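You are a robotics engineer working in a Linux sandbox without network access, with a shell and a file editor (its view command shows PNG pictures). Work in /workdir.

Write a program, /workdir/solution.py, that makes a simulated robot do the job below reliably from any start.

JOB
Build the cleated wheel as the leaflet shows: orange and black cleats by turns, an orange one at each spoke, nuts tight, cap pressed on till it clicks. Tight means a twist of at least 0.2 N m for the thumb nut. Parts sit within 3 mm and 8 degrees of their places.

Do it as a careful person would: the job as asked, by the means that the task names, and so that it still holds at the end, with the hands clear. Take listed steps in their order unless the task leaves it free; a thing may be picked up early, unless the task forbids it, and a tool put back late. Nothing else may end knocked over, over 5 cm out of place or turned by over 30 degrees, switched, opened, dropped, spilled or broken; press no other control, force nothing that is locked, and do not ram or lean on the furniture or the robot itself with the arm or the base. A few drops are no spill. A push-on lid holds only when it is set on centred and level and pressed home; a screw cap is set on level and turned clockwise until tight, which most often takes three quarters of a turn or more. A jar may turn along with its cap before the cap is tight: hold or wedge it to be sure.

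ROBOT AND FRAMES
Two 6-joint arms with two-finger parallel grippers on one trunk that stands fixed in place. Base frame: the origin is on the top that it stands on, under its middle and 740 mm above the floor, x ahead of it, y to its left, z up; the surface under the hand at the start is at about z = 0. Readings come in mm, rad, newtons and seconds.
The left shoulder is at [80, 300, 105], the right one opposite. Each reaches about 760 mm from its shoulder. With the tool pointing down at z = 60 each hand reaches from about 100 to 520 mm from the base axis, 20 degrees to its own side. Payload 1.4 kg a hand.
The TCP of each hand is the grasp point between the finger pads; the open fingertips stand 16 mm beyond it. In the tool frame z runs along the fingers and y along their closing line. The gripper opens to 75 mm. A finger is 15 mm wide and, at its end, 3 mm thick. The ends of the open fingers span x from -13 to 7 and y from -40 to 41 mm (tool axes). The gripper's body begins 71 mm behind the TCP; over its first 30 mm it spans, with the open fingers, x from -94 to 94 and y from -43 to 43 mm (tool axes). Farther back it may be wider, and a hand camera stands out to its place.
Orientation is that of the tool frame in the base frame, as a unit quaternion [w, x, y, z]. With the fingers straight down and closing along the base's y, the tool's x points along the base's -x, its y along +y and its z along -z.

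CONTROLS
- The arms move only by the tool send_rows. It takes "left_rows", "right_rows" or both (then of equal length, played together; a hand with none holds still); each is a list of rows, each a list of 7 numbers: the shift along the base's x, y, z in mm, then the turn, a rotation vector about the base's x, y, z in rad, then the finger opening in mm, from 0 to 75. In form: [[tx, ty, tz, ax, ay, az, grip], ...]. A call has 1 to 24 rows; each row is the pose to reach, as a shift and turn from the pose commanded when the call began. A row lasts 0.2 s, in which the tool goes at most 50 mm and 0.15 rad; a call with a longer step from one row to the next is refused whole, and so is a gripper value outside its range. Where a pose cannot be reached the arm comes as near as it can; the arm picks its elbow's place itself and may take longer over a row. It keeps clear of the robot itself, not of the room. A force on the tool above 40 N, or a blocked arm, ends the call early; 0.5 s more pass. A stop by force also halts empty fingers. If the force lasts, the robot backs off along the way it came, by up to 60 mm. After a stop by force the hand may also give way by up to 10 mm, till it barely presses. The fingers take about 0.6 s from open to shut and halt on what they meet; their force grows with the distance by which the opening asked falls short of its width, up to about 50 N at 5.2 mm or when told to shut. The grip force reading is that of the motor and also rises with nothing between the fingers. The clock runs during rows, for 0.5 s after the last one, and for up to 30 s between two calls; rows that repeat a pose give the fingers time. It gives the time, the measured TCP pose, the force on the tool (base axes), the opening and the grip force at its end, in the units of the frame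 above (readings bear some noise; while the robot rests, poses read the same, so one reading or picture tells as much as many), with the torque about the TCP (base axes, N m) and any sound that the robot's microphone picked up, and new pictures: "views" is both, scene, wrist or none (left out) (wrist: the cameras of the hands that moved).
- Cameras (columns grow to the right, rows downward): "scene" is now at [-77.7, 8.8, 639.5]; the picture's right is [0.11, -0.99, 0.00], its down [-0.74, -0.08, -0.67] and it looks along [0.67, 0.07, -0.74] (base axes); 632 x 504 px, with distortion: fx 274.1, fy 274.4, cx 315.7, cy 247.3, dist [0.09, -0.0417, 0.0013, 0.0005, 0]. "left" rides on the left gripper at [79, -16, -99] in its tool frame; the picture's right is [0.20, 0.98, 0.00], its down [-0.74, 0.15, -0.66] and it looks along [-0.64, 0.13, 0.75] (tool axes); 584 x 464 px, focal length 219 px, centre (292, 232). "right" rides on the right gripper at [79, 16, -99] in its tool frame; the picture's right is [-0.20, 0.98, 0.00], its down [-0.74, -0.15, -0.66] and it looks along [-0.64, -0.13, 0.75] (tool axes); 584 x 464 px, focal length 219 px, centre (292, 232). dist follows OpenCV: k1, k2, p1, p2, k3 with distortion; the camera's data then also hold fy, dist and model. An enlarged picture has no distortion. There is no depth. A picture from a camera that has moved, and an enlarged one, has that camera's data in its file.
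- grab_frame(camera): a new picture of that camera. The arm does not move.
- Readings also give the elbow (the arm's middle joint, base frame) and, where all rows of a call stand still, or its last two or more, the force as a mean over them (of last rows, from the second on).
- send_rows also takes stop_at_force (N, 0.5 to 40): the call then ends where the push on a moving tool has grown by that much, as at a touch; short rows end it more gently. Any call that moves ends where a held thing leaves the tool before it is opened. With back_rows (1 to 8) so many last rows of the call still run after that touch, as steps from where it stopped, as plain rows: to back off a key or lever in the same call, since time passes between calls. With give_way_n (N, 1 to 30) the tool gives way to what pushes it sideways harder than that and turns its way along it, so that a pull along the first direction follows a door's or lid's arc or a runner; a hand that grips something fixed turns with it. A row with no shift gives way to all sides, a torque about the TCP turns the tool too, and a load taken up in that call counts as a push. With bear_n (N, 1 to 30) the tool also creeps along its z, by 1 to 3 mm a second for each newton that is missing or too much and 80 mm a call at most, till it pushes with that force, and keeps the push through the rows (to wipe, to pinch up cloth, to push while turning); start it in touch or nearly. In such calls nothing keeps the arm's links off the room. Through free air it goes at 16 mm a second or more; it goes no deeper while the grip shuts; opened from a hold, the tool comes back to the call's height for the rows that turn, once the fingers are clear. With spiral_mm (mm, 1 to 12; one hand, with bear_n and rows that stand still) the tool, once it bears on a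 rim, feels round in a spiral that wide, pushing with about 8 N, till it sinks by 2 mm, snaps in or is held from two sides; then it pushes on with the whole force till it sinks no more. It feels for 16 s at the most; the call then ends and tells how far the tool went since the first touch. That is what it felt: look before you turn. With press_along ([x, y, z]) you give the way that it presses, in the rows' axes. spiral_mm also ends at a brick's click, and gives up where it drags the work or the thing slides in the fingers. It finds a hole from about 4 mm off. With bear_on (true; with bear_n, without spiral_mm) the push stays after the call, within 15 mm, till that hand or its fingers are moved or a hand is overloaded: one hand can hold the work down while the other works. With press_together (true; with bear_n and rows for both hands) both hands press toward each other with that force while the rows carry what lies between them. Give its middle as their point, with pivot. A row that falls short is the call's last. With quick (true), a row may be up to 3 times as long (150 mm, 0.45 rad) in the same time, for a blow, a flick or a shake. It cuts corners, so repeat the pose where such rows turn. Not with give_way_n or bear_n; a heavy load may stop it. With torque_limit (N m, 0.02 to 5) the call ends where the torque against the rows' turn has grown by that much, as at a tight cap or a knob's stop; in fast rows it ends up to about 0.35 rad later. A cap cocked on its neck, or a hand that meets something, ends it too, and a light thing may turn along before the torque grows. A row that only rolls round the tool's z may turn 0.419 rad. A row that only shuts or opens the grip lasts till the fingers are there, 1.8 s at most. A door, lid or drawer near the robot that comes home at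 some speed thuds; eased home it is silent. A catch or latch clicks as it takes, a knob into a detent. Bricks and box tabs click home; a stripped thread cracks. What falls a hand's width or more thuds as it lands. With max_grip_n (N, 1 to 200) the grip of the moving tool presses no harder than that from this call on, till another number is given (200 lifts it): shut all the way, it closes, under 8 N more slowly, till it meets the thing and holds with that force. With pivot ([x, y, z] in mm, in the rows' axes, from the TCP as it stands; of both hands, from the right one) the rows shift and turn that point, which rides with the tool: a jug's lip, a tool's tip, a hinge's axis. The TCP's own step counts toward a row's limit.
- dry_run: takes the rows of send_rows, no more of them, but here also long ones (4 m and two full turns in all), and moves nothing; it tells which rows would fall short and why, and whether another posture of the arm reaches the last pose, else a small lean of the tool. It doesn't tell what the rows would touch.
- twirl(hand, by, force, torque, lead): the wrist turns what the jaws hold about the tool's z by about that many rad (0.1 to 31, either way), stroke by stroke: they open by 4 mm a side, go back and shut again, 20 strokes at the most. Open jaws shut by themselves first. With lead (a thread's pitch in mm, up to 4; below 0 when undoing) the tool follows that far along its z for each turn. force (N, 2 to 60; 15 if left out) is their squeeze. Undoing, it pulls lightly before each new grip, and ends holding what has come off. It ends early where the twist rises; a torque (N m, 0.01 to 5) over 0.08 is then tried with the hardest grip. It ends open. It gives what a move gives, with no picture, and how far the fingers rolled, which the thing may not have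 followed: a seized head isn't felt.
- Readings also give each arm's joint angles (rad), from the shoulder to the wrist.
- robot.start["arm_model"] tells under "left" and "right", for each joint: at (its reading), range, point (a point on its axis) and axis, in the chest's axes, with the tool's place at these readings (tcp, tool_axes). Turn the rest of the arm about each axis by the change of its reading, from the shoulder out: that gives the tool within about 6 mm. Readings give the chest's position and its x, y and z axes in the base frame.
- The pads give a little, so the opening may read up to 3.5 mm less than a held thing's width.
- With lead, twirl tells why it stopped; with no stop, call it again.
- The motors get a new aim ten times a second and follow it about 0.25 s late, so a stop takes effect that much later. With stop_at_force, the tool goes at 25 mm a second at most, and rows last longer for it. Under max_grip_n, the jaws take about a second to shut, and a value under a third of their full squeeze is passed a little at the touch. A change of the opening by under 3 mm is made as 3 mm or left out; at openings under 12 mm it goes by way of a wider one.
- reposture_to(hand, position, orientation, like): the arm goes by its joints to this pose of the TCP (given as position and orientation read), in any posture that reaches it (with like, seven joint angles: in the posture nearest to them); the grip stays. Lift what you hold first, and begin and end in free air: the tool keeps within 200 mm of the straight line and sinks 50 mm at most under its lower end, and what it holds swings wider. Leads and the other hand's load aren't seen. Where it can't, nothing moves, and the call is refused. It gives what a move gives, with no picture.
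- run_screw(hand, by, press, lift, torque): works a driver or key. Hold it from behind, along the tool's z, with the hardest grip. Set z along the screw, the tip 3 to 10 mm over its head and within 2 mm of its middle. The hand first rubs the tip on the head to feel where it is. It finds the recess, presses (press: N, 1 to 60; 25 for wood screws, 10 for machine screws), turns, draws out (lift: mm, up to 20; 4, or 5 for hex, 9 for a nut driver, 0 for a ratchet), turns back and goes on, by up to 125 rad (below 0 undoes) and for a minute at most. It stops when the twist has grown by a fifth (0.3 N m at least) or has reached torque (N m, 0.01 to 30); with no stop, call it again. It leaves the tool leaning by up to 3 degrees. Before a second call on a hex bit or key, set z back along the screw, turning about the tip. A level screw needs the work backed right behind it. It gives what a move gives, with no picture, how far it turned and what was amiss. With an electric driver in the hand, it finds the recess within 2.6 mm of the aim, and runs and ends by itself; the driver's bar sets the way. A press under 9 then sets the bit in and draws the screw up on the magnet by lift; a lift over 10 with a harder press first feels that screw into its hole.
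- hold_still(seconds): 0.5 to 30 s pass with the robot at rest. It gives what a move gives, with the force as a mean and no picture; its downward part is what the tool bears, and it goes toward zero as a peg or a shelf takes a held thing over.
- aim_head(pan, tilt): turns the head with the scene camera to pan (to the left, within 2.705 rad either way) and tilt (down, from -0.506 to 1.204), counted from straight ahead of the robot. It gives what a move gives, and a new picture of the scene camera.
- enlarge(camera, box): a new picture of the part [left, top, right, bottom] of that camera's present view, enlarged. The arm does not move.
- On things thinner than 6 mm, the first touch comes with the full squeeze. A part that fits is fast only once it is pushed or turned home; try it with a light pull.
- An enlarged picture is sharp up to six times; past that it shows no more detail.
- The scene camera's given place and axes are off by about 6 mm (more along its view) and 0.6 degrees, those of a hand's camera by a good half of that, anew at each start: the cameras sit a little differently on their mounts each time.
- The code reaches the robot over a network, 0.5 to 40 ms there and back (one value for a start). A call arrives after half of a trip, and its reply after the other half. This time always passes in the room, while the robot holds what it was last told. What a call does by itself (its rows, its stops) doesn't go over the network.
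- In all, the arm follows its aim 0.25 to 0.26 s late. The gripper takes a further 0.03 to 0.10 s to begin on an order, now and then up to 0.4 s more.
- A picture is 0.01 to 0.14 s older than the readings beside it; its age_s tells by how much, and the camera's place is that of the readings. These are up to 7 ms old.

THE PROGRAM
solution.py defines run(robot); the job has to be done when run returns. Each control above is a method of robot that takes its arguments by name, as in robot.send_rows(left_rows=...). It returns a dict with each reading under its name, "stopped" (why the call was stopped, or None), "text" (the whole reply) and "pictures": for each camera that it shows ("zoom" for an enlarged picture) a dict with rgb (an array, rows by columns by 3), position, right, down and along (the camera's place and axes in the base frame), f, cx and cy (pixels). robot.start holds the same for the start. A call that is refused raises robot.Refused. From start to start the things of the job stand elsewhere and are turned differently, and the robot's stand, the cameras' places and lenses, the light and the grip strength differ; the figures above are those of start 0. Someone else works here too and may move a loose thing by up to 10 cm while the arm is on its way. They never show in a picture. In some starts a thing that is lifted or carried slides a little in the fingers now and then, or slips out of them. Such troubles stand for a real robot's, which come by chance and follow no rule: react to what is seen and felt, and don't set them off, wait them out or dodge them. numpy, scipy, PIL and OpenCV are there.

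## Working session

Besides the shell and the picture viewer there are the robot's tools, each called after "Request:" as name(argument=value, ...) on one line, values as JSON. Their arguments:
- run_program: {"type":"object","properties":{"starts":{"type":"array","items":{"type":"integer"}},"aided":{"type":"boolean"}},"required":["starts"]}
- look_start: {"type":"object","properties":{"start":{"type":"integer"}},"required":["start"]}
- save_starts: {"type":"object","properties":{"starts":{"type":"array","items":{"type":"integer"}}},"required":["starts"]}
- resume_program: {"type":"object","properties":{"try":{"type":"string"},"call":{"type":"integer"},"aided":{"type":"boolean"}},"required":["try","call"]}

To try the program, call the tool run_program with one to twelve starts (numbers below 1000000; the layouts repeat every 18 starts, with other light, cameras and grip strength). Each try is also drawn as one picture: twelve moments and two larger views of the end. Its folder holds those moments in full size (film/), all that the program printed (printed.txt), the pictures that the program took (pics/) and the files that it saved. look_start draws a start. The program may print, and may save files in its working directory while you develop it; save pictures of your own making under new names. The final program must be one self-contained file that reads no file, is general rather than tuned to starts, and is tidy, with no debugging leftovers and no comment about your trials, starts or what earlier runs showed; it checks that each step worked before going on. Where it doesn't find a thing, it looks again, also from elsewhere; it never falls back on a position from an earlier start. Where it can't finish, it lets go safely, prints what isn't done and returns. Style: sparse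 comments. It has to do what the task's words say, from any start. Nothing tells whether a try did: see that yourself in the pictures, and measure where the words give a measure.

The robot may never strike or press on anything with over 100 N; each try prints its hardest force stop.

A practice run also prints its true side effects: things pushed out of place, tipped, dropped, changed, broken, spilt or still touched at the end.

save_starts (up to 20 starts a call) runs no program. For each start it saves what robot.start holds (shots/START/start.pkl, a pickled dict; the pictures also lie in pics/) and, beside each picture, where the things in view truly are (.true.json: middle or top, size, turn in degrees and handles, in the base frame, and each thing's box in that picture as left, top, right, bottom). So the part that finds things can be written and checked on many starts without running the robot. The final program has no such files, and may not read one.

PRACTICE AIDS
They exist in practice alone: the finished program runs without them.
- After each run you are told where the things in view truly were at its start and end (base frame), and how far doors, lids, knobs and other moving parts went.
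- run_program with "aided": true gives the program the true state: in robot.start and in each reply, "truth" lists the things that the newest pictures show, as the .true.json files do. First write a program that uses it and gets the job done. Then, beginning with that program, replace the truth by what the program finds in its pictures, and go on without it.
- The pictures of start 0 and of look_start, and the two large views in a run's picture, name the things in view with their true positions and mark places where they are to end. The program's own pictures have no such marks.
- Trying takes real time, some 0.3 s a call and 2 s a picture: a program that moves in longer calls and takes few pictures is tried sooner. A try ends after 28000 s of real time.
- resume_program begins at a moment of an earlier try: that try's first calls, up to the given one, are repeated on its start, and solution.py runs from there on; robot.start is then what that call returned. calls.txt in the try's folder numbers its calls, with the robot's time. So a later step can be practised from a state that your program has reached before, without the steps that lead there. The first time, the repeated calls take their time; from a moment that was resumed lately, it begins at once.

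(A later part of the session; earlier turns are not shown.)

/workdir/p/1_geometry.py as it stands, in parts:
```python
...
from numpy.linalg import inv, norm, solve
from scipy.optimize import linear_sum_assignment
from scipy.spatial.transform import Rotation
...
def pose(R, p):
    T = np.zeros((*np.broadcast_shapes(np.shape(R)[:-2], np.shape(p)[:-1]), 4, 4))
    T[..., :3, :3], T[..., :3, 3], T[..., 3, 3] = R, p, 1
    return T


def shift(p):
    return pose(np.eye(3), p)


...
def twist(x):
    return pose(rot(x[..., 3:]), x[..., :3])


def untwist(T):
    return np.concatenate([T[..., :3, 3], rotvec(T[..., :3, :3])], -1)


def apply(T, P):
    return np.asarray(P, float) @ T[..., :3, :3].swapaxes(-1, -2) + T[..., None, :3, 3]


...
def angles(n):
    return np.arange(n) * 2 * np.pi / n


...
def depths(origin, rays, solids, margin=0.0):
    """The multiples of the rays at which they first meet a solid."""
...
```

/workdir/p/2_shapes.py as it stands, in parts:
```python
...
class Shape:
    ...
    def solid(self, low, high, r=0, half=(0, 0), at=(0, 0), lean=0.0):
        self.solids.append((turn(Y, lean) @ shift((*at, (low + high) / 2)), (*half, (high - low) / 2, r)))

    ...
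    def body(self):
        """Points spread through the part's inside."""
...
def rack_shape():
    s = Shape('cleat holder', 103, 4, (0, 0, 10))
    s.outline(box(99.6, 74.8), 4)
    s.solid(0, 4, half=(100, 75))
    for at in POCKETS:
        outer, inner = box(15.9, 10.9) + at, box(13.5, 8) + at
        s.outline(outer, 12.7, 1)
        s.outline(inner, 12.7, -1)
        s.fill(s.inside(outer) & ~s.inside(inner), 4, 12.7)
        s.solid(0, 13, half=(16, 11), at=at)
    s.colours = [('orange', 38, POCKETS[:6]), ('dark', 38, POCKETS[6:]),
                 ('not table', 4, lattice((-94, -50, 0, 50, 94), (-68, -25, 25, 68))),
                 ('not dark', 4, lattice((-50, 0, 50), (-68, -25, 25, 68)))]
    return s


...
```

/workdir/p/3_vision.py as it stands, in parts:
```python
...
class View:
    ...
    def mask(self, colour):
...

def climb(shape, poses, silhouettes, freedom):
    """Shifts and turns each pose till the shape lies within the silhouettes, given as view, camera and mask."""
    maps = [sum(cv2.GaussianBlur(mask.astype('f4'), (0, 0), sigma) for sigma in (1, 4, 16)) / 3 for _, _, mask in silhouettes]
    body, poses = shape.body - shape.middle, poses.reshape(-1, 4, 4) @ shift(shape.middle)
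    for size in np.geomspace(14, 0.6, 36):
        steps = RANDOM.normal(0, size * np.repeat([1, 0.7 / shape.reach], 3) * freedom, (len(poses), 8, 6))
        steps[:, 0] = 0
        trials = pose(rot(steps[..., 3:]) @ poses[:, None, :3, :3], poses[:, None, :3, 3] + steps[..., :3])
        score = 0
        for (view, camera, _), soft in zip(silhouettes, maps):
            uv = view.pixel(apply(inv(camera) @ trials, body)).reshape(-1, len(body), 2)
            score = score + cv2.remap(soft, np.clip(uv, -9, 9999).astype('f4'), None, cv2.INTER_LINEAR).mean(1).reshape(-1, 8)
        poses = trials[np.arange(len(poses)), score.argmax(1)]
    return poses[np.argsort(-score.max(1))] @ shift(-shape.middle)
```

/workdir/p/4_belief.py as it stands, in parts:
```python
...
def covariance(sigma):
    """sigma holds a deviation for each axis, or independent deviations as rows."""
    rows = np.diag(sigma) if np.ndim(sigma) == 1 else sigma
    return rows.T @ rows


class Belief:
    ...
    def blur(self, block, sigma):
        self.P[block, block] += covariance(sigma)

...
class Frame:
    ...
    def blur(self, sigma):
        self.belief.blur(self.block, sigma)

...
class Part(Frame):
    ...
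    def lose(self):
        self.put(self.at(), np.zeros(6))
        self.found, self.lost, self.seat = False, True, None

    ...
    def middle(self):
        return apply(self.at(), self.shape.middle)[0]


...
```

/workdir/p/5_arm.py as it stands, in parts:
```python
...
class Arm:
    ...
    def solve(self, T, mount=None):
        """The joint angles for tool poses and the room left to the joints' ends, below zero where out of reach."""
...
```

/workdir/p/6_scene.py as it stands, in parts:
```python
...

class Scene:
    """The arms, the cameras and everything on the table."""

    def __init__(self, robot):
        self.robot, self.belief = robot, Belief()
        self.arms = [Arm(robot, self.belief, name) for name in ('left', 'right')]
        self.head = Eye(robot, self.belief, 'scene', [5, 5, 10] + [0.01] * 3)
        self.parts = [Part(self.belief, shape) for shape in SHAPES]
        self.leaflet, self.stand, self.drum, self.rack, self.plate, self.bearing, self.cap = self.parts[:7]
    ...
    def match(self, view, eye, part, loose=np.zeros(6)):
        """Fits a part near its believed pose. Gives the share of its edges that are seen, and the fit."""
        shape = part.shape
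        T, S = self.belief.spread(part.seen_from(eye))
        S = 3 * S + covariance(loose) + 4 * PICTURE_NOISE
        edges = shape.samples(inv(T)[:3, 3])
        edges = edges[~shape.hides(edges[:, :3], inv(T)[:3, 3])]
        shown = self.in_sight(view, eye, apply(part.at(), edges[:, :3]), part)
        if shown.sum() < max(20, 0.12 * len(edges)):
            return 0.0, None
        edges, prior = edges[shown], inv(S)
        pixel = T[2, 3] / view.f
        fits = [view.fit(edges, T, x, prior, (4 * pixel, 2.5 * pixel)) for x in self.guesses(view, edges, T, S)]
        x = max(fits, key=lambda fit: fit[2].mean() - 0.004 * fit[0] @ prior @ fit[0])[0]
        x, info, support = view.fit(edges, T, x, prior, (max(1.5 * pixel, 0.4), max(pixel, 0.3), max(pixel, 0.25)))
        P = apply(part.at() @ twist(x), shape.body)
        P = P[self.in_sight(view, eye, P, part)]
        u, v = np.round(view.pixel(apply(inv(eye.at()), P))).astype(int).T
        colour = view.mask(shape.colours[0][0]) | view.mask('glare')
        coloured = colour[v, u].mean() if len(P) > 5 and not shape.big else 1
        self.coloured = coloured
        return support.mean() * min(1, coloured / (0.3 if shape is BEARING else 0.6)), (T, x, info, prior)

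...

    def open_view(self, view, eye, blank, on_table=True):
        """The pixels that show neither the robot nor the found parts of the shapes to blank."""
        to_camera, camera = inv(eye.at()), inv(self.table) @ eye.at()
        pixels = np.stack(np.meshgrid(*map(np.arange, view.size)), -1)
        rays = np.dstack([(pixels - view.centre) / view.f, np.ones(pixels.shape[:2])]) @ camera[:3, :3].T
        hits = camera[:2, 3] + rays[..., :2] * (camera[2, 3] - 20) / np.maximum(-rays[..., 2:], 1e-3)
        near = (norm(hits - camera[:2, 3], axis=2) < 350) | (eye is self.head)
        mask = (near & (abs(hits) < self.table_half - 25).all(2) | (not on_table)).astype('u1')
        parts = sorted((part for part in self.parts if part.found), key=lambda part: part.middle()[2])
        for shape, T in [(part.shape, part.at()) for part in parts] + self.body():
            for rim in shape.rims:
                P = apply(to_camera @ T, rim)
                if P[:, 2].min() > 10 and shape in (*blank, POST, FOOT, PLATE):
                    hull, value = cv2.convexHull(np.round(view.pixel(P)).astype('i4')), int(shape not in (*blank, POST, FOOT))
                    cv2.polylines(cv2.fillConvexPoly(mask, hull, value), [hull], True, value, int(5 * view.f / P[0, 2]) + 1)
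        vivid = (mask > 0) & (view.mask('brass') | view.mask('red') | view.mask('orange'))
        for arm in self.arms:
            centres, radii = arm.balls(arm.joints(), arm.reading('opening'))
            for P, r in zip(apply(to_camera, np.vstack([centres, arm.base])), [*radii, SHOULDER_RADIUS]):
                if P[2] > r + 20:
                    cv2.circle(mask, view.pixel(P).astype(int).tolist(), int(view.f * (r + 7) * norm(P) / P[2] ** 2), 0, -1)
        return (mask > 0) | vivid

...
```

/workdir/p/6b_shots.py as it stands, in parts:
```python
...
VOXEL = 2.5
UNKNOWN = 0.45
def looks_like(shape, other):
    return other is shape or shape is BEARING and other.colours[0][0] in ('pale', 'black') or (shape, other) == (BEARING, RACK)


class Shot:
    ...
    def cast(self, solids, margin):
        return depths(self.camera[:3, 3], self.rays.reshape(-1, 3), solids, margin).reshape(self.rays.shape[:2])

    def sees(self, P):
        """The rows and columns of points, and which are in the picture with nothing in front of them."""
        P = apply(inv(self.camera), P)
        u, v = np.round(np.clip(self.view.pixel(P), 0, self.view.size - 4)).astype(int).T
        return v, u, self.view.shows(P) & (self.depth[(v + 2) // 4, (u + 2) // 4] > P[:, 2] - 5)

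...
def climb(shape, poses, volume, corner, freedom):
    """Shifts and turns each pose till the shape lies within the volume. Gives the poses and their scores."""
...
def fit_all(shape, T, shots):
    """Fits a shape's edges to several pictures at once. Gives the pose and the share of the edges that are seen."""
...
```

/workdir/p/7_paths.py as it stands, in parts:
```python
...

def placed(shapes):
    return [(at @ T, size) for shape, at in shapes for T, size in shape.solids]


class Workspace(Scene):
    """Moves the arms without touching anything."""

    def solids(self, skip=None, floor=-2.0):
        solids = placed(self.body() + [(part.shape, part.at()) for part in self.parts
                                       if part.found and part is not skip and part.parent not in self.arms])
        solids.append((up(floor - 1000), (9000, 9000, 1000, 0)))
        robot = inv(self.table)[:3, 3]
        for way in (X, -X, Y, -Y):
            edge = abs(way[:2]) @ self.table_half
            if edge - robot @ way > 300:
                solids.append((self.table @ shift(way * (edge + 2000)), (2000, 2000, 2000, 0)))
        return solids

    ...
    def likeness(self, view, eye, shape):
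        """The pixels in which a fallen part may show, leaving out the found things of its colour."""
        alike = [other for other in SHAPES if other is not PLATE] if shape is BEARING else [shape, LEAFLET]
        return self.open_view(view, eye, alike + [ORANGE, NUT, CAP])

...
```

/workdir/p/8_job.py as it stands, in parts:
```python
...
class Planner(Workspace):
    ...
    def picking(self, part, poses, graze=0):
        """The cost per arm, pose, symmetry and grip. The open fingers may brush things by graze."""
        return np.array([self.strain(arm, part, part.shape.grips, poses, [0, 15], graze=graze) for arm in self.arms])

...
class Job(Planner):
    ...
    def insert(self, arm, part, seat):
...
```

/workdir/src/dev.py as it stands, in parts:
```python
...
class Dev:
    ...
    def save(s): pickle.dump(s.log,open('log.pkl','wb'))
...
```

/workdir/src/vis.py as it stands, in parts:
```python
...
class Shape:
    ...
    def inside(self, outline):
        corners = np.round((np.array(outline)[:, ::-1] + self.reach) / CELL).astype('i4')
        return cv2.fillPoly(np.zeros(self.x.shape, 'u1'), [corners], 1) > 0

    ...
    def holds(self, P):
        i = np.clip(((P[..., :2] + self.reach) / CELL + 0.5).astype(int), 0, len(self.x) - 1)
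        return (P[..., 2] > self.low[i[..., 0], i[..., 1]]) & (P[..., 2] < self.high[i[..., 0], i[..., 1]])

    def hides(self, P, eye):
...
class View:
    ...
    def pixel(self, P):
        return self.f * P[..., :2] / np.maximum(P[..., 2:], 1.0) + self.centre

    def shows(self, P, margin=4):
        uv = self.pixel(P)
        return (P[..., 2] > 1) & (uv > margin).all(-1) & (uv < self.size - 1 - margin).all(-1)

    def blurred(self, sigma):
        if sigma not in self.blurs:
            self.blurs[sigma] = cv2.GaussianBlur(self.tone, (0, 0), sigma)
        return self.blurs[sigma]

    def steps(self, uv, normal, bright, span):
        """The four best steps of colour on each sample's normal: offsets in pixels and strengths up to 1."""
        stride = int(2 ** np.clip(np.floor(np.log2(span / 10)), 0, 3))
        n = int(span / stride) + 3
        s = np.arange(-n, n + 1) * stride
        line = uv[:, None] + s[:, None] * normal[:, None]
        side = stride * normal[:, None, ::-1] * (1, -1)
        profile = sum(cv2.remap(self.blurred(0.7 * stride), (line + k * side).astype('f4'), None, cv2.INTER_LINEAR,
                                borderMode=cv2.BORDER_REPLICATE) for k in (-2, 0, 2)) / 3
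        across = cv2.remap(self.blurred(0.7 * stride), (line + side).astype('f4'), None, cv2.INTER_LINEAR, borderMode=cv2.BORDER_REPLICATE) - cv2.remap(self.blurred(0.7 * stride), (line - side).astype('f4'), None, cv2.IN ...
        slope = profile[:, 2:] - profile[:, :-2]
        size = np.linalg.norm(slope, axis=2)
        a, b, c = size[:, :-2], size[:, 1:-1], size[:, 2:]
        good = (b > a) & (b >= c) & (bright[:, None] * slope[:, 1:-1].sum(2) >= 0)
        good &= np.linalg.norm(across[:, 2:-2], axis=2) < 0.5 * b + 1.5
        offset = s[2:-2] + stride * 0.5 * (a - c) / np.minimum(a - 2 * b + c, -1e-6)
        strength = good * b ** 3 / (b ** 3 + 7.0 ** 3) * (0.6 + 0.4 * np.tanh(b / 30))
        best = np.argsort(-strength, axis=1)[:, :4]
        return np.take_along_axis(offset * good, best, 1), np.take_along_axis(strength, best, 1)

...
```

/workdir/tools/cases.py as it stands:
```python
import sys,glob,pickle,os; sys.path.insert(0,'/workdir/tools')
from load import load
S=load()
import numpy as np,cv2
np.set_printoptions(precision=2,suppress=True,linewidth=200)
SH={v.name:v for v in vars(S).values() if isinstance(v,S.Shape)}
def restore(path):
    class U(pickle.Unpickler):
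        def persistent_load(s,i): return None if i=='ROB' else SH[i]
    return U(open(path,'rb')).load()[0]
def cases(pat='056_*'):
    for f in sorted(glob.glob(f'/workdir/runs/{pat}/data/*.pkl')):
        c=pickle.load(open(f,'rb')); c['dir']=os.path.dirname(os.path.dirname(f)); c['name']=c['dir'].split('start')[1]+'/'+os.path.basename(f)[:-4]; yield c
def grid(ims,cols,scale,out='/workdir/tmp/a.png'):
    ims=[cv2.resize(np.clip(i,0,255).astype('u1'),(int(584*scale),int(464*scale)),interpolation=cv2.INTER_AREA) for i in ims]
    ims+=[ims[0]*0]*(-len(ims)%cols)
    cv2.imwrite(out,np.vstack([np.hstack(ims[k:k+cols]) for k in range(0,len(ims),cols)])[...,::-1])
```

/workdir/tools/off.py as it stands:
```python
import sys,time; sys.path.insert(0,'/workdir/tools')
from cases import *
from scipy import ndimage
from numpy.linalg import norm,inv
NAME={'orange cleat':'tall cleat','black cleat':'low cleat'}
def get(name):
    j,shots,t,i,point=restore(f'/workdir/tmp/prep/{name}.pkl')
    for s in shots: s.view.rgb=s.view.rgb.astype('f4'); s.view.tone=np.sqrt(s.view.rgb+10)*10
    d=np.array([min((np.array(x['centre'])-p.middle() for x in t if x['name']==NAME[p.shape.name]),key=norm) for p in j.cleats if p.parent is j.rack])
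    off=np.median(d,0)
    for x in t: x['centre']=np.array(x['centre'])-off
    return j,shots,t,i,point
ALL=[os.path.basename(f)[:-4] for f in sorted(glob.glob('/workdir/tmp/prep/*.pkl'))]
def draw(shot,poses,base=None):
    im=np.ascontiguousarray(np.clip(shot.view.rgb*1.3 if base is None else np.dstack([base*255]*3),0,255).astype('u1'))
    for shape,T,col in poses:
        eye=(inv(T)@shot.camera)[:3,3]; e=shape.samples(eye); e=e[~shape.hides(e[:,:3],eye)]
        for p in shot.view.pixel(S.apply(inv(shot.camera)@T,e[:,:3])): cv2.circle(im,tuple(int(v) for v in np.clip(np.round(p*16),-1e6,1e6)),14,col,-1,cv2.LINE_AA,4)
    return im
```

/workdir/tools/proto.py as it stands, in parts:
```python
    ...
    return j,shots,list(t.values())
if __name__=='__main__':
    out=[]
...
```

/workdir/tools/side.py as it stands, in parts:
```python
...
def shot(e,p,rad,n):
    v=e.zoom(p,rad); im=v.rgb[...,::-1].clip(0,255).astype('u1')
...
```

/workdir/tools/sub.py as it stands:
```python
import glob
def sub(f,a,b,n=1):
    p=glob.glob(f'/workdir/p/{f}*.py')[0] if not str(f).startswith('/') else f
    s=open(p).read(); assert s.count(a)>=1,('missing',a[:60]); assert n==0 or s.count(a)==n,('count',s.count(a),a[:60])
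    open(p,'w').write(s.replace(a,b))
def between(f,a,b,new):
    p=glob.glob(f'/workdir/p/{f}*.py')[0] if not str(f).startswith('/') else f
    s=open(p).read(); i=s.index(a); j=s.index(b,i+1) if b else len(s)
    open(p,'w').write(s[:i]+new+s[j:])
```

View /workdir/tmp/a.png

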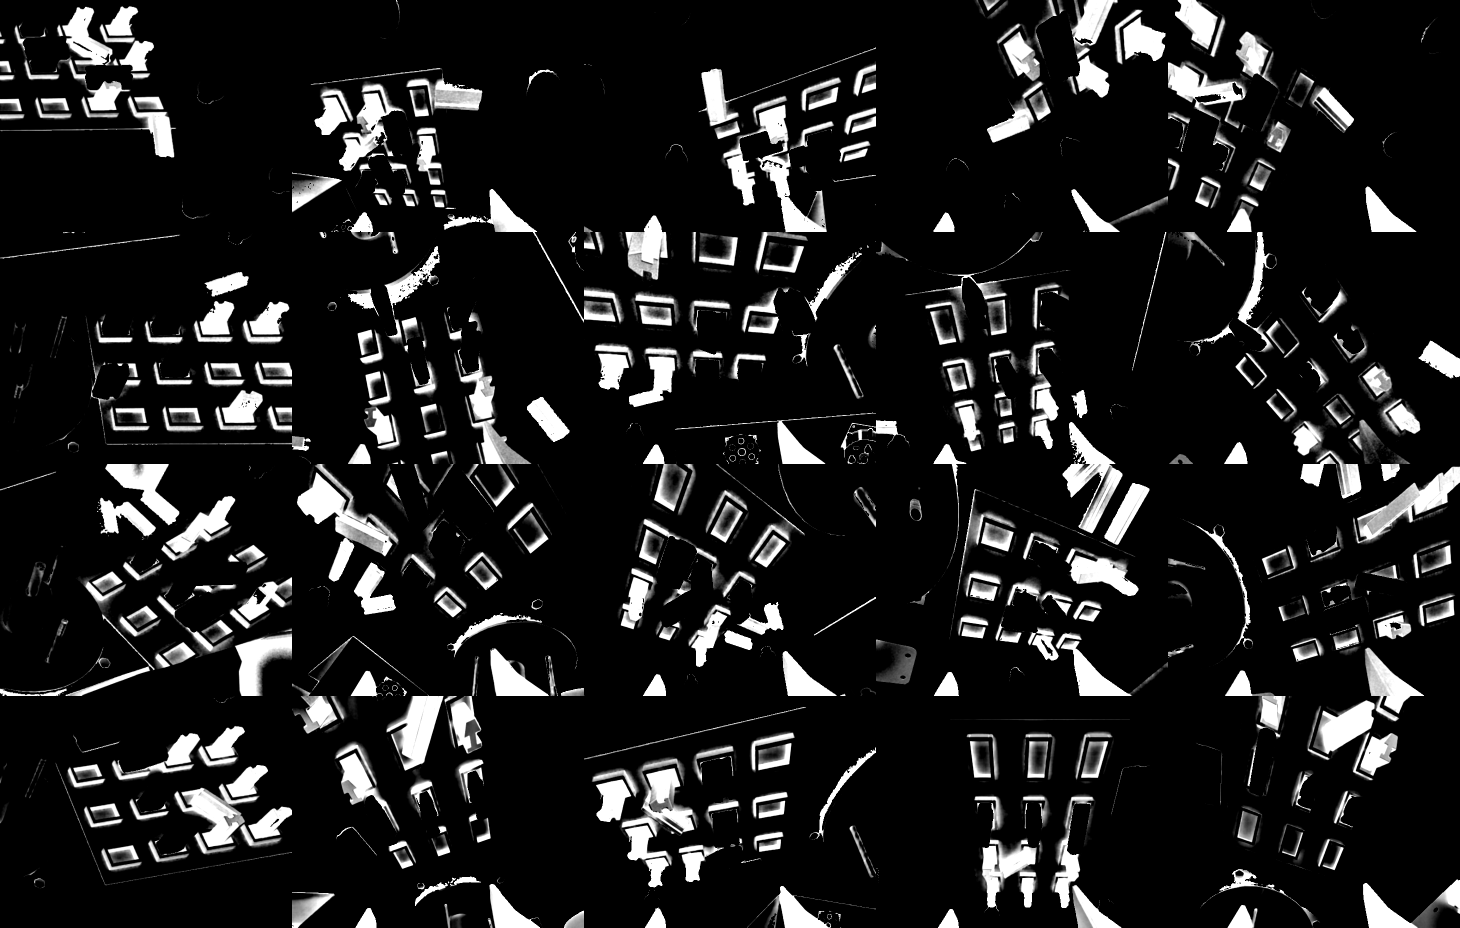

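```bash
cd /workdir && python3 - <<'E'
import sys; sys.path.insert(0,'tools')
from sub import *
sub(1,"from scipy.optimize","from scipy import ndimage\nfrom scipy.optimize")
sub(3,'''    def steps(self, uv''','''    def likeness(self, colour, distance):
        """From 0 to 1 for each pixel. Black is what is grey and much darker than the things round it."""
        if colour != 'black':
            return cv2.GaussianBlur(np.maximum(self.mask(colour), 0.5 * self.mask('glare')), (0, 0), 1)
        if 'likeness' not in self.masks:
            red, green, blue = cv2.split(cv2.GaussianBlur(self.rgb, (0, 0), 1))
            grey = (green - red < 2 + 0.07 * green) & (red - blue < 4 + 0.6 * green) & (blue - red < 2 + 0.15 * green)
            light = np.clip(np.where(self.mask('table'), 0.8 * green, green), 1, 125)[::8, ::8]
            light = cv2.blur(ndimage.percentile_filter(light, 75, min(int(8 * self.f / distance), 35) | 1), (5, 5))
            self.masks['likeness'] = grey * np.clip((0.85 - green / cv2.resize(light, green.shape[::-1])) / 0.3, 0, 1)
        return self.masks['likeness']

    def steps(self, uv''')
open('p/6b_shots.py','a').write('''

def seek(shape, shots, known, point, radius):
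    """The best pose near a point for a part that the known shapes and poses do not account for, and its merit."""
    corner = np.maximum(point - radius, (-9000, -9000, -2 * VOXEL))
    axes = [np.arange(a, b, VOXEL) for a, b in zip(corner, point + radius)]
    P = np.stack(np.meshgrid(*axes, indexing='ij'), -1).reshape(-1, 3)
    alike = placed((other, T) for other, T in known if looks_like(shape, other))
    votes = [shot.votes(P, shot.view.likeness(shape.colours[0][0], norm(point - shot.camera[:3, 3])), alike) for shot in shots]
    volume = np.prod(0.1 + 0.9 * np.array(votes), 0) ** (2 / len(shots))
    for other, T in known:
        near = np.flatnonzero(norm(P - apply(T, other.middle), axis=1) < 1.3 * other.reach)
        volume[near[other.holds(apply(inv(T), P[near]))]] = -0.3
    volume = np.where(P[:, 2] < -1, -0.3, volume).reshape([len(axis) for axis in axes])
    volume = np.pad(volume[1:-1, 1:-1, 1:-1], 1)
    wide = np.maximum(ndimage.gaussian_filter(np.maximum(volume - UNKNOWN ** 2, 0), 2), 1e-6)
    seeds = RANDOM.choice(P, 300, p=(wide ** 4).ravel() / (wide ** 4).sum())
    attitudes = rot(np.outer(angles(300), Z)) if shape.big else Rotation.random(300, random_state=RANDOM).as_matrix()
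    volume = ndimage.gaussian_filter(volume, 0.6) + 0.3 * wide
    poses, scores = climb(shape, pose(attitudes, seeds) @ shift(-shape.middle), volume, corner, 1)
    def judged(T):
        T, support = fit_all(shape, T, shots)
        filled = ndimage.map_coordinates(volume, (apply(T, shape.body) - corner).T / VOXEL, order=1).mean()
        return support * max(filled, 0) ** 0.5, support, filled, T
    fits = []
    while len(fits) < 50 and scores.max() > 0.1:
        T = poses[scores.argmax()]
        apart = untwist(shift(-shape.middle) @ inv(T @ shape.symmetry)[:, None] @ poses @ shift(shape.middle))
        scores[norm(apart * np.repeat([1, shape.reach / 2], 3), axis=2).min(0) < 5] = 0
        fits.append(judged(T))
    for size in (1, 0.6, 0.3):
        fits = sorted(fits, key=lambda fit: -fit[0])[:4]
        for T in [fit[-1] for fit in fits] * 4:
            jolt = twist(RANDOM.normal(0, size * np.array([2, 2, 2, 0.1, 0.1, 0.3])))
            fits.append(judged(T @ shift(shape.middle) @ jolt @ shift(-shape.middle)))
    return max(fits, key=lambda fit: fit[0])
''')
sub(2,"    s.solid(0, 4, half=(100, 75))\n","    s.solid(0, 4, half=(100, 75))\n    s.fill(s.inside(box(99.6, 74.8)), 0, 3)\n")
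E
cat > tools/t1.py <<'E'
import sys; sys.path.insert(0,'/workdir/tools')
from off import *
from multiprocessing import Pool
def one(n):
    j,shots,t,i,point=get(n); out=[n]; t0=time.time()
    cs=lambda p:np.array([x['centre'] for x in t if x['name']==NAME[p.shape.name]])
    for p in j.cleats[2:]:
        if p.found and (p.parent is not j.rack or norm(cs(p)-p.middle(),axis=1).min()>5): p.lose()
    poses=[]
    for p in j.cleats:
        if p.found: continue
        known=[(q.shape,q.at()) for q in j.parts if q.found]
        for s in shots: s.depth=np.minimum(s.robot_depth,s.cast(S.placed(known+j.body()),0))
        m,sup,fill,T=S.seek(p.shape,shots,known,point,115)
        p.put(T,np.zeros(6)); p.found=m>.2
        out.append(f"{p.shape.name[0]} {m:.2f}({sup:.2f},{fill:.2f}) e{norm(cs(p)-p.middle(),axis=1).min():.0f}")
        poses.append((p.shape,T,(0,255,0) if p.found else (255,0,255)))
    miss=[(x['name'][0],int(norm(x['centre']-point))) for x in t if 'cleat' in x['name'] and 'hold' not in x['name'] and min(norm(p.middle()-x['centre']) for p in j.cleats if p.found)>6]
    ims=[draw(s,poses) for s in shots]; grid(ims,len(ims),1,f'/workdir/tmp/prep/{n}.jpg')
    return ' | '.join(out)+f' missed {miss} {time.time()-t0:.0f}s'
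if __name__=='__main__':
    with Pool(2) as p:
        for r in p.imap(one,sys.argv[1:] or ALL): print(r,flush=True)
E
export OMP_NUM_THREADS=1 OPENBLAS_NUM_THREADS=1; time python3 tools/t1.py
```

```text
0_2 | o 0.34(0.46,0.53) e5 missed [] 4s
0_3 | o 0.55(0.65,0.71) e0 | b 0.48(0.49,0.96) e0 missed [] 7s
0_4 | o 0.63(0.64,0.97) e1 | o 0.56(0.64,0.75) e0 | b 0.47(0.49,0.92) e0 missed [] 11s
0_5 | o 0.62(0.64,0.93) e1 | o 0.39(0.61,0.42) e1 | b 0.47(0.53,0.77) e1 | b 0.41(0.47,0.79) e0 missed [] 15s
0_6 | o 0.65(0.65,0.98) e1 | o 0.47(0.61,0.59) e1 | b 0.45(0.47,0.91) e0 | b 0.44(0.54,0.64) e1 | b 0.42(0.47,0.81) e0 missed [] 18s
0_7 | o 0.24(0.36,0.44) e21 | o 0.37(0.59,0.40) e1 | b 0.34(0.49,0.49) e4 | b 0.27(0.38,0.49) e6 | b 0.19(0.34,0.31) e10 | b 0.18(0.31,0.32) e17 missed [('t', 132), ('l', 165), ('l', 139), ('l', 171)] 20s
1_2 | o 0.67(0.68,0.96) e1 | o 0.64(0.65,0.96) e0 missed [] 7s
1_3 | o 0.66(0.66,1.00) e0 | o 0.63(0.67,0.87) e1 | b 0.47(0.54,0.77) e1 missed [] 11s
1_4 | o 0.64(0.62,1.06) e1 | o 0.58(0.59,0.98) e1 | o 0.10(0.22,0.20) e79 | b 0.46(0.50,0.84) e1 | b 0.32(0.55,0.32) e2 missed [('t', 170)] 16s
1_5 | o 0.67(0.68,0.98) e1 | o 0.64(0.65,0.97) e0 | o 0.62(0.62,1.01) e1 | b 0.48(0.56,0.71) e0 | b 0.42(0.57,0.54) e1 | b 0.25(0.57,0.19) e1 missed [] 22s
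1_6 | o 0.64(0.62,1.06) e1 | o 0.63(0.63,0.97) e1 | o 0.35(0.40,0.77) e9 | b 0.42(0.46,0.83) e6 | b 0.43(0.51,0.71) e1 | b 0.21(0.33,0.41) e11 | b 0.18(0.33,0.28) e19 missed [('l', 101), ('l', 98), ('t', 113)] 25s
2_3 | o 0.62(0.62,0.98) e1 | b 0.12(0.32,0.15) e44 | b 0.13(0.33,0.15) e43 missed [('l', 177), ('l', 142)] 9s
2_4 | o 0.52(0.63,0.68) e1 | o 0.50(0.60,0.68) e1 | b 0.12(0.27,0.20) e16 | b 0.13(0.28,0.21) e20 missed [('l', 159), ('l', 187)] 12s
2_6 | o 0.65(0.67,0.94) e1 | o 0.63(0.64,0.96) e1 | b 0.53(0.60,0.79) e1 | b 0.00(0.00,0.27) e180 | b 0.00(0.00,0.27) e179 missed [('l', 198), ('l', 188)] 14s
2_7 | o 0.62(0.65,0.89) e1 | o 0.61(0.62,0.95) e1 | b 0.52(0.60,0.77) e1 | b 0.52(0.61,0.71) e1 | b 0.13(0.32,0.17) e54 | b 0.15(0.31,0.23) e53 missed [('l', 171), ('l', 180)] 20s
9_2 | o 0.65(0.66,0.98) e1 missed [] 3s
9_3 | o 0.67(0.69,0.97) e1 | b 0.50(0.62,0.65) e1 missed [('t', 362)] 6s
9_4 | o 0.62(0.64,0.96) e1 | o 0.61(0.66,0.86) e1 | b 0.17(0.37,0.22) e109 missed [('t', 283), ('l', 170)] 10s
9_5 | o 0.45(0.61,0.55) e1 | o 0.31(0.60,0.28) e1 | b 0.48(0.59,0.67) e1 | b 0.20(0.31,0.40) e17 | b 0.19(0.28,0.45) e22 missed [('t', 248), ('l', 141), ('l', 118)] 16s
9_6 | o 0.63(0.65,0.94) e1 | o 0.59(0.67,0.79) e1 | b 0.56(0.61,0.85) e1 | b 0.47(0.62,0.57) e1 | b 0.45(0.62,0.51) e1 | b 0.36(0.55,0.44) e1 missed [('t', 299)] 21s
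9_7 | o 0.59(0.65,0.81) e1 | o 0.55(0.65,0.71) e1 | b 0.52(0.61,0.73) e1 | b 0.53(0.63,0.70) e1 | b 0.48(0.58,0.68) e1 | b 0.48(0.64,0.56) e1 | b 0.15(0.34,0.19) e58 missed [('l', 160), ('t', 290)] 23s
real	2m35.394s
user	4m50.386s
sys	0m1.423s
```

```bash
cd /workdir && for d in runs/0[2-5][0-9]_*; do if [ -f $d/log.txt ] && ! grep -q DROPPED $d/log.txt; then grep -H -E "TROUBLE" $d/log.txt | sed -E 's/.*TROUBLE //; s/\(row.*//' | cut -c1-60; fi; done | sort | uniq -c | sort -rn | head -30; grep -E "match.*cleat holder loose" runs/05[23]*/log.txt | awk '{print $8}' | sort -n | awk '{a[NR]=$1} END{print a[1],a[2],a[3],a[int(NR/2)],a[NR],NR}'; python3 -c "
from PIL import Image
a=Image.open('tmp/prep/0_2.jpg'); a.crop((0,0,584*3,464)).resize((1314,348)).save('tmp/a.png')"
```

```text
     50 no room to turn a thumb nut
     33 no clear way for the right arm
     28 the right arm stopped: out of reach
     15 no way to take the black cleat
     12 no way to take the thumb nut
     12 no clear way for the left arm
     10 no way to take the orange cleat
      9 the thumb nut is not where it was
      9 no way to get at the black cleat
      8 the clamp plate is not where it was
      6 the right arm cannot reach
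      5 the drum is not where it was
      5 the black cleat does not go in
      5 no grip for the orange cleat
      4 the bearing does not go home
      4 cannot find the thumb nut
      3 the left arm stopped: out of reach
      1 the thumb nut is not in its place
      1 the right arm stopped: stopped in row 9 (right hand): the he
      1 the right arm stopped: stopped in row 7 (right hand): the he
      1 the right arm stopped: stopped in row 6 (right hand): the he
      1 the right arm stopped: stopped in row 4 (right hand): the he
      1 the right arm stopped: stopped in row 3 (right hand): the he
      1 the right arm stopped: stopped in row 2 (right hand): the fo
      1 the right arm stopped: stopped in row 19 (right hand): the h
      1 the right arm stopped: stopped in row 15 (right hand): the h
      1 the right arm stopped: stopped in row 11 (right hand): the h
      1 the orange cleat does not go in
      1 the cap is not where it was
0.50 0.52 0.53 0.61 0.75 69
```

View /workdir/tmp/a.png

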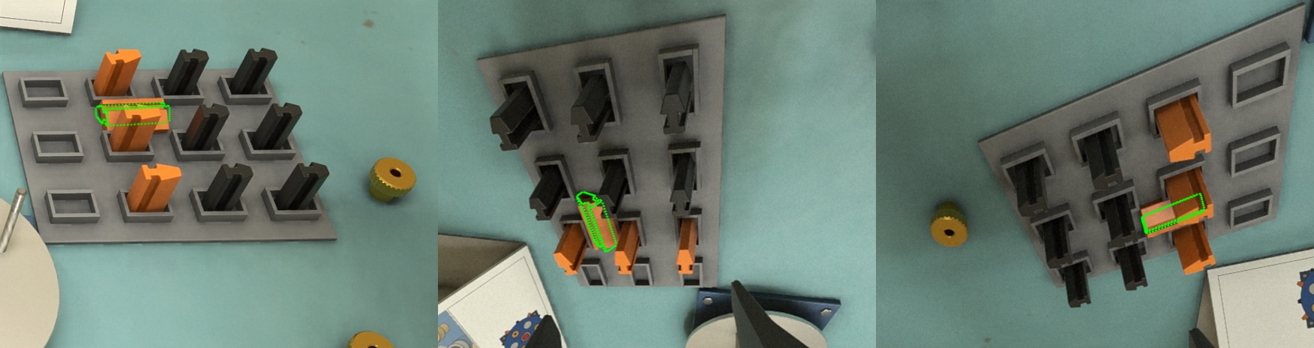

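```bash
cd /workdir && cat > tools/t2.py <<'E'
import sys; sys.path.insert(0,'/workdir/tools')
from off import *
rows=[]
for n in ALL:
    j,shots,t,i,point=get(n)
    known=[(q.shape,q.at()) for q in j.parts if q.found]
    for s in shots: s.depth=np.minimum(s.robot_depth,s.cast(S.placed(known+j.body()),0))
    for p in j.cleats:
        if p.found and p.parent is j.rack and norm(p.middle()-point)<130:
            x=min((x for x in t if x['name']==NAME[p.shape.name]),key=lambda x:norm(x['centre']-p.middle()))
            T,sup=S.fit_all(p.shape,p.at(),shots)
            def col(T):
                vs=[]
                for s in shots:
                    v,u,seen=s.sees(S.apply(T,p.shape.body)); vs+=list(s.view.likeness(p.shape.colours[0][0],norm(point-s.camera[:3,3]))[v,u][seen])
                return np.mean(vs),len(vs)
            rows.append((n,p.shape.name[0],norm(x['centre']-p.middle()),x['tilt'],sup,norm(S.apply(T,p.shape.corners)-S.apply(p.at(),p.shape.corners),axis=1).max(),*col(p.at()),col(T)[0],norm(x['centre']-S.apply(T,p.shape.middle))))
good=[r for r in rows if r[2]<2 and r[3]<4]
for k in 'ob': print(k,np.percentile([r[4:] for r in good if r[1]==k],[0,5,50,95,100],axis=0))
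for r in rows:
    if r not in good: print(*r[:2],np.array(r[2:]))
E
python3 tools/t2.py
```

```text
o [[  0.51   0.25   0.92  86.     0.95   0.1 ]
 [  0.51   0.28   0.95 101.     0.96   0.26]
 [  0.61   0.85   0.98 129.     0.98   0.55]
 [  0.64   2.99   0.99 141.     0.99   0.98]
 [  0.66   3.3    0.99 156.     0.99   1.27]]
b [[  0.39   0.31   0.63  58.     0.64   0.04]
 [  0.46   0.35   0.85  87.2    0.83   0.26]
 [  0.52   0.84   0.93 125.     0.94   0.68]
 [  0.58   2.48   0.98 142.     0.98   1.03]
 [  0.63   3.     0.99 152.     0.98   1.8 ]]
1_2 o [  7.84  67.     0.16   6.41   0.76 135.     0.8    9.63]
1_3 o [  7.94  67.     0.17   9.1    0.77 136.     0.85  10.09]
1_4 o [  7.91  67.     0.09   8.68   0.76 143.     0.61  10.87]
1_4 b [ 10.69  66.     0.15   7.47   0.58 122.     0.61  14.78]
1_5 o [  7.83  67.     0.12   7.27   0.75 129.     0.68  10.75]
1_5 b [ 10.58  66.     0.09   7.16   0.39 130.     0.43  16.21]
1_6 o [  7.35  67.     0.11   6.17   0.75 139.     0.8    9.58]
1_6 b [  9.19  67.     0.19   8.15   0.37 106.     0.41   8.55]
2_3 b [50.33  0.    0.05  6.12  0.39 69.    0.38 50.27]
2_4 b [ 50.3    0.     0.06   6.1    0.27 123.     0.33  47.67]
2_6 b [  2.97   0.     0.51   3.6    0.89 128.     0.92   0.49]
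2_7 b [  3.     0.     0.48   2.72   0.92 128.     0.97   0.95]
9_5 b [ 9.86 90.    0.12  9.75  0.64 94.    0.79  2.47]
9_6 b [ 13.48  90.     0.09  14.81   0.64 109.     0.78   7.32]
9_7 b [ 13.42  90.     0.15  10.35   0.68 113.     0.74  10.17]
```

```bash
cd /workdir && cat > p/6b_shots.py <<'E'
# ---------------------------------------------------------------- parts that lie anyhow

VOXEL = 2.5
UNKNOWN = 0.45


class Shot:
    """A picture with its camera's pose and, at every fourth pixel, the depth of the known things in it."""

    def __init__(self, view, camera, robot):
        self.view, self.camera = view, camera
        self.rays = view.rays()[::4, ::4] @ camera[:3, :3].T
        self.depth = self.robot_depth = self.cast(robot, 3)

    def cast(self, solids, margin=0.0):
        return depths(self.camera[:3, 3], self.rays.reshape(-1, 3), solids, margin).reshape(self.rays.shape[:2])

    def sees(self, P):
        """The rows and columns of points, and which of them are in the picture with nothing in front."""
        P = apply(inv(self.camera), P)
        u, v = np.round(np.clip(self.view.pixel(P), 0, self.view.size - 4)).astype(int).T
        return v, u, self.view.shows(P) & (self.depth[(v + 2) // 4, (u + 2) // 4] > P[:, 2] - 5)

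    def votes(self, P, colour, alike):
        """How much the colour at each point speaks for a part being there, if the solids alike have it too."""
        v, u, seen = self.sees(P)
        likeness = self.view.likeness(colour, norm(P.mean(0) - self.camera[:3, 3]))[v, u]
        explained = np.isfinite(self.cast(alike, 2))[(v + 2) // 4, (u + 2) // 4]
        return np.where(seen, np.minimum(likeness, np.where(explained, UNKNOWN, 1)), UNKNOWN)


def fit_all(shape, T, shots):
    """Fits a shape's edges to several pictures at once. Gives the share of them that are seen, and the pose."""
    edges = []
    for shot in shots:
        eye = (inv(T) @ shot.camera)[:3, 3]
        samples = shape.samples(eye)[::2]
        samples = samples[shot.sees(apply(T, samples[:, :3]))[2]]
        edges.append(samples[~shape.hides(samples[:, :3], eye)] - np.r_[shape.middle, np.zeros(4)])
    T, damping = T @ shift(shape.middle), inv(covariance([3] * 3 + [4 / shape.reach] * 3))
    for width in (2.5, 1.6, 1.0, 0.7):
        prior = damping * (2.5 / width) ** 2
        fits = [shot.view.fit(some, inv(shot.camera) @ T, np.zeros(6), prior, [width])
                for shot, some in zip(shots, edges) if len(some) > 8]
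        pull = sum(((info + prior) @ x for x, info, _ in fits), np.zeros(6))
        T = T @ twist(solve(sum((info for _, info, _ in fits), damping), pull))
    return sum(fit[2].sum() for fit in fits) / (sum(len(fit[2]) for fit in fits) + 40), T @ shift(-shape.middle)


class Hull:
    """The room near a point that several pictures leave for a part, beside the known shapes at their poses."""

    def __init__(self, shape, shots, known, point, radius):
        self.shape, self.shots = shape, shots
        self.corner = np.r_[point[:2] - radius, max(point[2] - radius, -2 * VOXEL)]
        axes = [np.arange(low, high, VOXEL) for low, high in zip(self.corner, point + radius)]
        P = np.stack(np.meshgrid(*axes, indexing='ij'), -1).reshape(-1, 3)
        alike = placed((other, T) for other, T in known if other in lookalikes(shape))
        volume = np.prod([0.1 + 0.9 * shot.votes(P, shape.colours[0][0], alike) for shot in shots], 0) ** (2 / len(shots))
        volume[P[:, 2] < -1] = -0.3
        for other, T in known:
            near = np.flatnonzero(norm(P - apply(T, other.middle), axis=1) < 1.3 * other.reach)
            volume[near[other.holds(apply(inv(T), P[near]))]] = -0.3
        volume = np.pad(volume.reshape([len(axis) for axis in axes])[1:-1, 1:-1, 1:-1], 1)
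        blobs = ndimage.gaussian_filter(np.maximum(volume - 0.5 * UNKNOWN, 1e-3), 2)
        self.seeds = RANDOM.choice(P, 300, p=(blobs ** 4).ravel() / (blobs ** 4).sum())
        self.volume = ndimage.gaussian_filter(volume, 0.6) + 0.3 * blobs

    def filling(self, poses):
        cells = np.round(apply(shift(-self.corner) @ poses / VOXEL, self.shape.body)).astype(int)
        return self.volume.take(np.ravel_multi_index(np.moveaxis(cells, -1, 0), self.volume.shape, mode='clip')).mean(-1)

    def jolted(self, poses, steps):
        return poses @ shift(self.shape.middle) @ twist(steps) @ shift(-self.shape.middle)

    def climb(self):
        """Shifts and turns many poses till the shape lies within the room, and yields the best unlike ones."""
        shape, n = self.shape, len(self.seeds)
        attitudes = rot(np.outer(angles(n), Z)) if shape.big else Rotation.random(n, random_state=RANDOM).as_matrix()
        poses = pose(attitudes, self.seeds) @ shift(-shape.middle)
        for size in np.geomspace(9, 0.8, 36):
            steps = RANDOM.normal(0, size * np.repeat([1, 1.4 / shape.reach], 3), (n, 8, 6))
            steps[:, 0] = 0
            trials = self.jolted(poses[:, None], steps)
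            poses = trials[np.arange(n), self.filling(trials).argmax(1)]
        scores = self.filling(poses)
        for _ in range(50):
            T = poses[scores.argmax()]
            apart = untwist(shift(-shape.middle) @ inv(T @ shape.symmetry)[:, None] @ poses @ shift(shape.middle))
            scores[norm(apart * np.repeat([1, shape.reach / 2], 3), axis=2).min(0) < 5] = -1
            yield T

    def judge(self, T):
        support, T = fit_all(self.shape, T, self.shots)
        return support * max(self.filling(T), 0) ** 0.5, support, T

    def best(self):
        """The merit, the support by edges and the pose that suit the pictures best."""
        fits = [self.judge(T) for T in self.climb()]
        for size in (0, 1, 0, 0.6, 0.3):
            fits = sorted(fits, key=lambda fit: -fit[0])[:3]
            for _, _, T in fits[:3]:
                steps = RANDOM.normal(0, size * np.repeat([2, 3 / self.shape.reach], 3), (8, 6))
                steps[:, 5] += (size == 0) * angles(8)
                fits += map(self.judge, self.jolted(T, steps))
        return max(fits, key=lambda fit: fit[0])
E
python3 - <<'E'
import sys; sys.path.insert(0,'/workdir/tools')
from sub import *
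sub(3,'''    def blurred(self''','''    def rays(self):
        pixels = np.stack(np.meshgrid(*map(np.arange, self.size)), -1)
        return np.dstack([(pixels - self.centre) / self.f, np.ones(pixels.shape[:2])])

    def blurred(self''')
between(3,'\n\ndef climb(',None,'')
sub('6_','''        pixels = np.stack(np.meshgrid(*map(np.arange, view.size)), -1)
        rays = np.dstack([(pixels - view.centre) / view.f, np.ones(pixels.shape[:2])]) @ camera[:3, :3].T
''','''        rays = view.rays() @ camera[:3, :3].T
''')
sub('6_','''        colour = view.mask(shape.colours[0][0]) | view.mask('glare')
        coloured = colour[v, u].mean() if len(P) > 5 and not shape.big else 1
''','''        colour, coloured = shape.colours[0][0], 1
        if len(P) > 5 and not shape.big:
            coloured = (view.mask(colour) | (view.likeness(colour, T[2, 3]) > 0.3))[v, u].mean()
''')
sub(7,'''def placed(shapes):
    return [(at @ T, size) for shape, at in shapes for T, size in shape.solids]


''','')
sub('6_','''class Scene:''','''def placed(shapes):
    return [(at @ T, size) for shape, at in shapes for T, size in shape.solids]


def lookalikes(shape):
    if shape is BEARING:
        return [BEARING, BLACK, RACK, STAND, DRUM, LEAFLET, POST, FOOT]
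    return [shape, LEAFLET] + [POST, FOOT] * (shape is BLACK)


class Scene:''')
sub('6_','''    def open_view(self''','''    def known(self, skip=None):
        return self.body() + [(part.shape, part.at()) for part in self.parts
                              if part.found and part is not skip and part.parent not in self.arms]

    def open_view(self''')
sub(7,'''        solids = placed(self.body() + [(part.shape, part.at()) for part in self.parts
                                       if part.found and part is not skip and part.parent not in self.arms])
        solids.append((up(floor - 1000), (9000, 9000, 1000, 0)))
''','''        solids = placed(self.known(skip)) + [(up(floor - 1000), (9000, 9000, 1000, 0))]
''')
sub('/workdir/tools/t1.py',"m,sup,fill,T=S.seek(p.shape,shots,known,point,115)","m,sup,T=S.Hull(p.shape,shots,known,point,115).best()")
sub('/workdir/tools/t1.py',",{fill:.2f}","")
sub('/workdir/tools/t1.py',"p.found=m>.2","p.found=m>.25 and sup>.43")
sub('/workdir/tools/t1.py',"    miss=[","""    for p in j.cleats[2:]:
        if p.found and p.lost:
            others=[q for q in j.cleats if q.lost and q is not p and q.found]
            for q in others: q.found=False
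            out.append(f"G{j.picking(p,p.at(),5).min():.1f}")
            for q in others: q.found=True
    miss=[""")
E
export OMP_NUM_THREADS=1 OPENBLAS_NUM_THREADS=1; time python3 tools/t1.py 0_2 0_6 1_5 1_6 2_7 9_6 9_7 0_7
```

```text
0_2 | o 0.48(0.65) e1 | G15.2 missed [] 5s
0_6 | o 0.65(0.66) e1 | o 0.49(0.63) e0 | b 0.45(0.54) e1 | b 0.45(0.47) e0 | b 0.42(0.46) e1 | G10.1 | G10.0 | G0.6 | G0.7 | G0.4 missed [] 26s
1_5 | o 0.67(0.69) e1 | o 0.65(0.66) e0 | o 0.61(0.61) e0 | b 0.49(0.58) e1 | b 0.44(0.57) e1 | b 0.26(0.57) e1 | G0.8 | G0.4 | G10.5 | G14.7 | G2.4 | G0.4 missed [] 32s
1_6 | o 0.63(0.62) e1 | o 0.61(0.62) e1 | o 0.49(0.66) e1 | b 0.53(0.57) e0 | b 0.45(0.53) e1 | b 0.23(0.35) e13 | b 0.32(0.51) e1 | G11.4 | G0.4 | G0.9 | G1.1 | G3.1 | G1.4 missed [('l', 101)] 36s
2_7 | o 0.62(0.66) e1 | o 0.61(0.63) e1 | b 0.52(0.59) e1 | b 0.51(0.61) e1 | b 0.12(0.25) e53 | b 0.12(0.27) e52 | G0.7 | G0.5 | G0.5 | G0.8 missed [('l', 171), ('l', 180)] 31s
9_6 | o 0.63(0.65) e1 | o 0.59(0.67) e1 | b 0.58(0.62) e1 | b 0.47(0.62) e1 | b 0.45(0.63) e1 | b 0.37(0.55) e1 | G0.5 | G1.2 | G0.6 | G0.5 | G0.7 | G0.8 missed [('t', 299)] 29s
9_7 | o 0.58(0.65) e1 | o 0.55(0.66) e1 | b 0.55(0.62) e1 | b 0.55(0.65) e1 | b 0.50(0.63) e1 | b 0.45(0.57) e1 | b 0.16(0.33) e99 | G0.5 | G1.5 | G0.6 | G0.5 | G0.7 | G0.8 missed [('l', 160), ('t', 290)] 34s
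0_7 | o 0.23(0.35) e20 | o 0.19(0.31) e11 | b 0.43(0.62) e1 | b 0.27(0.39) e7 | b 0.26(0.41) e1 | b 0.27(0.40) e9 | G1.3 missed [('t', 132), ('l', 165), ('l', 139), ('l', 171), ('t', 107)] 27s
real	1m59.835s
user	3m38.522s
sys	0m0.844s
```

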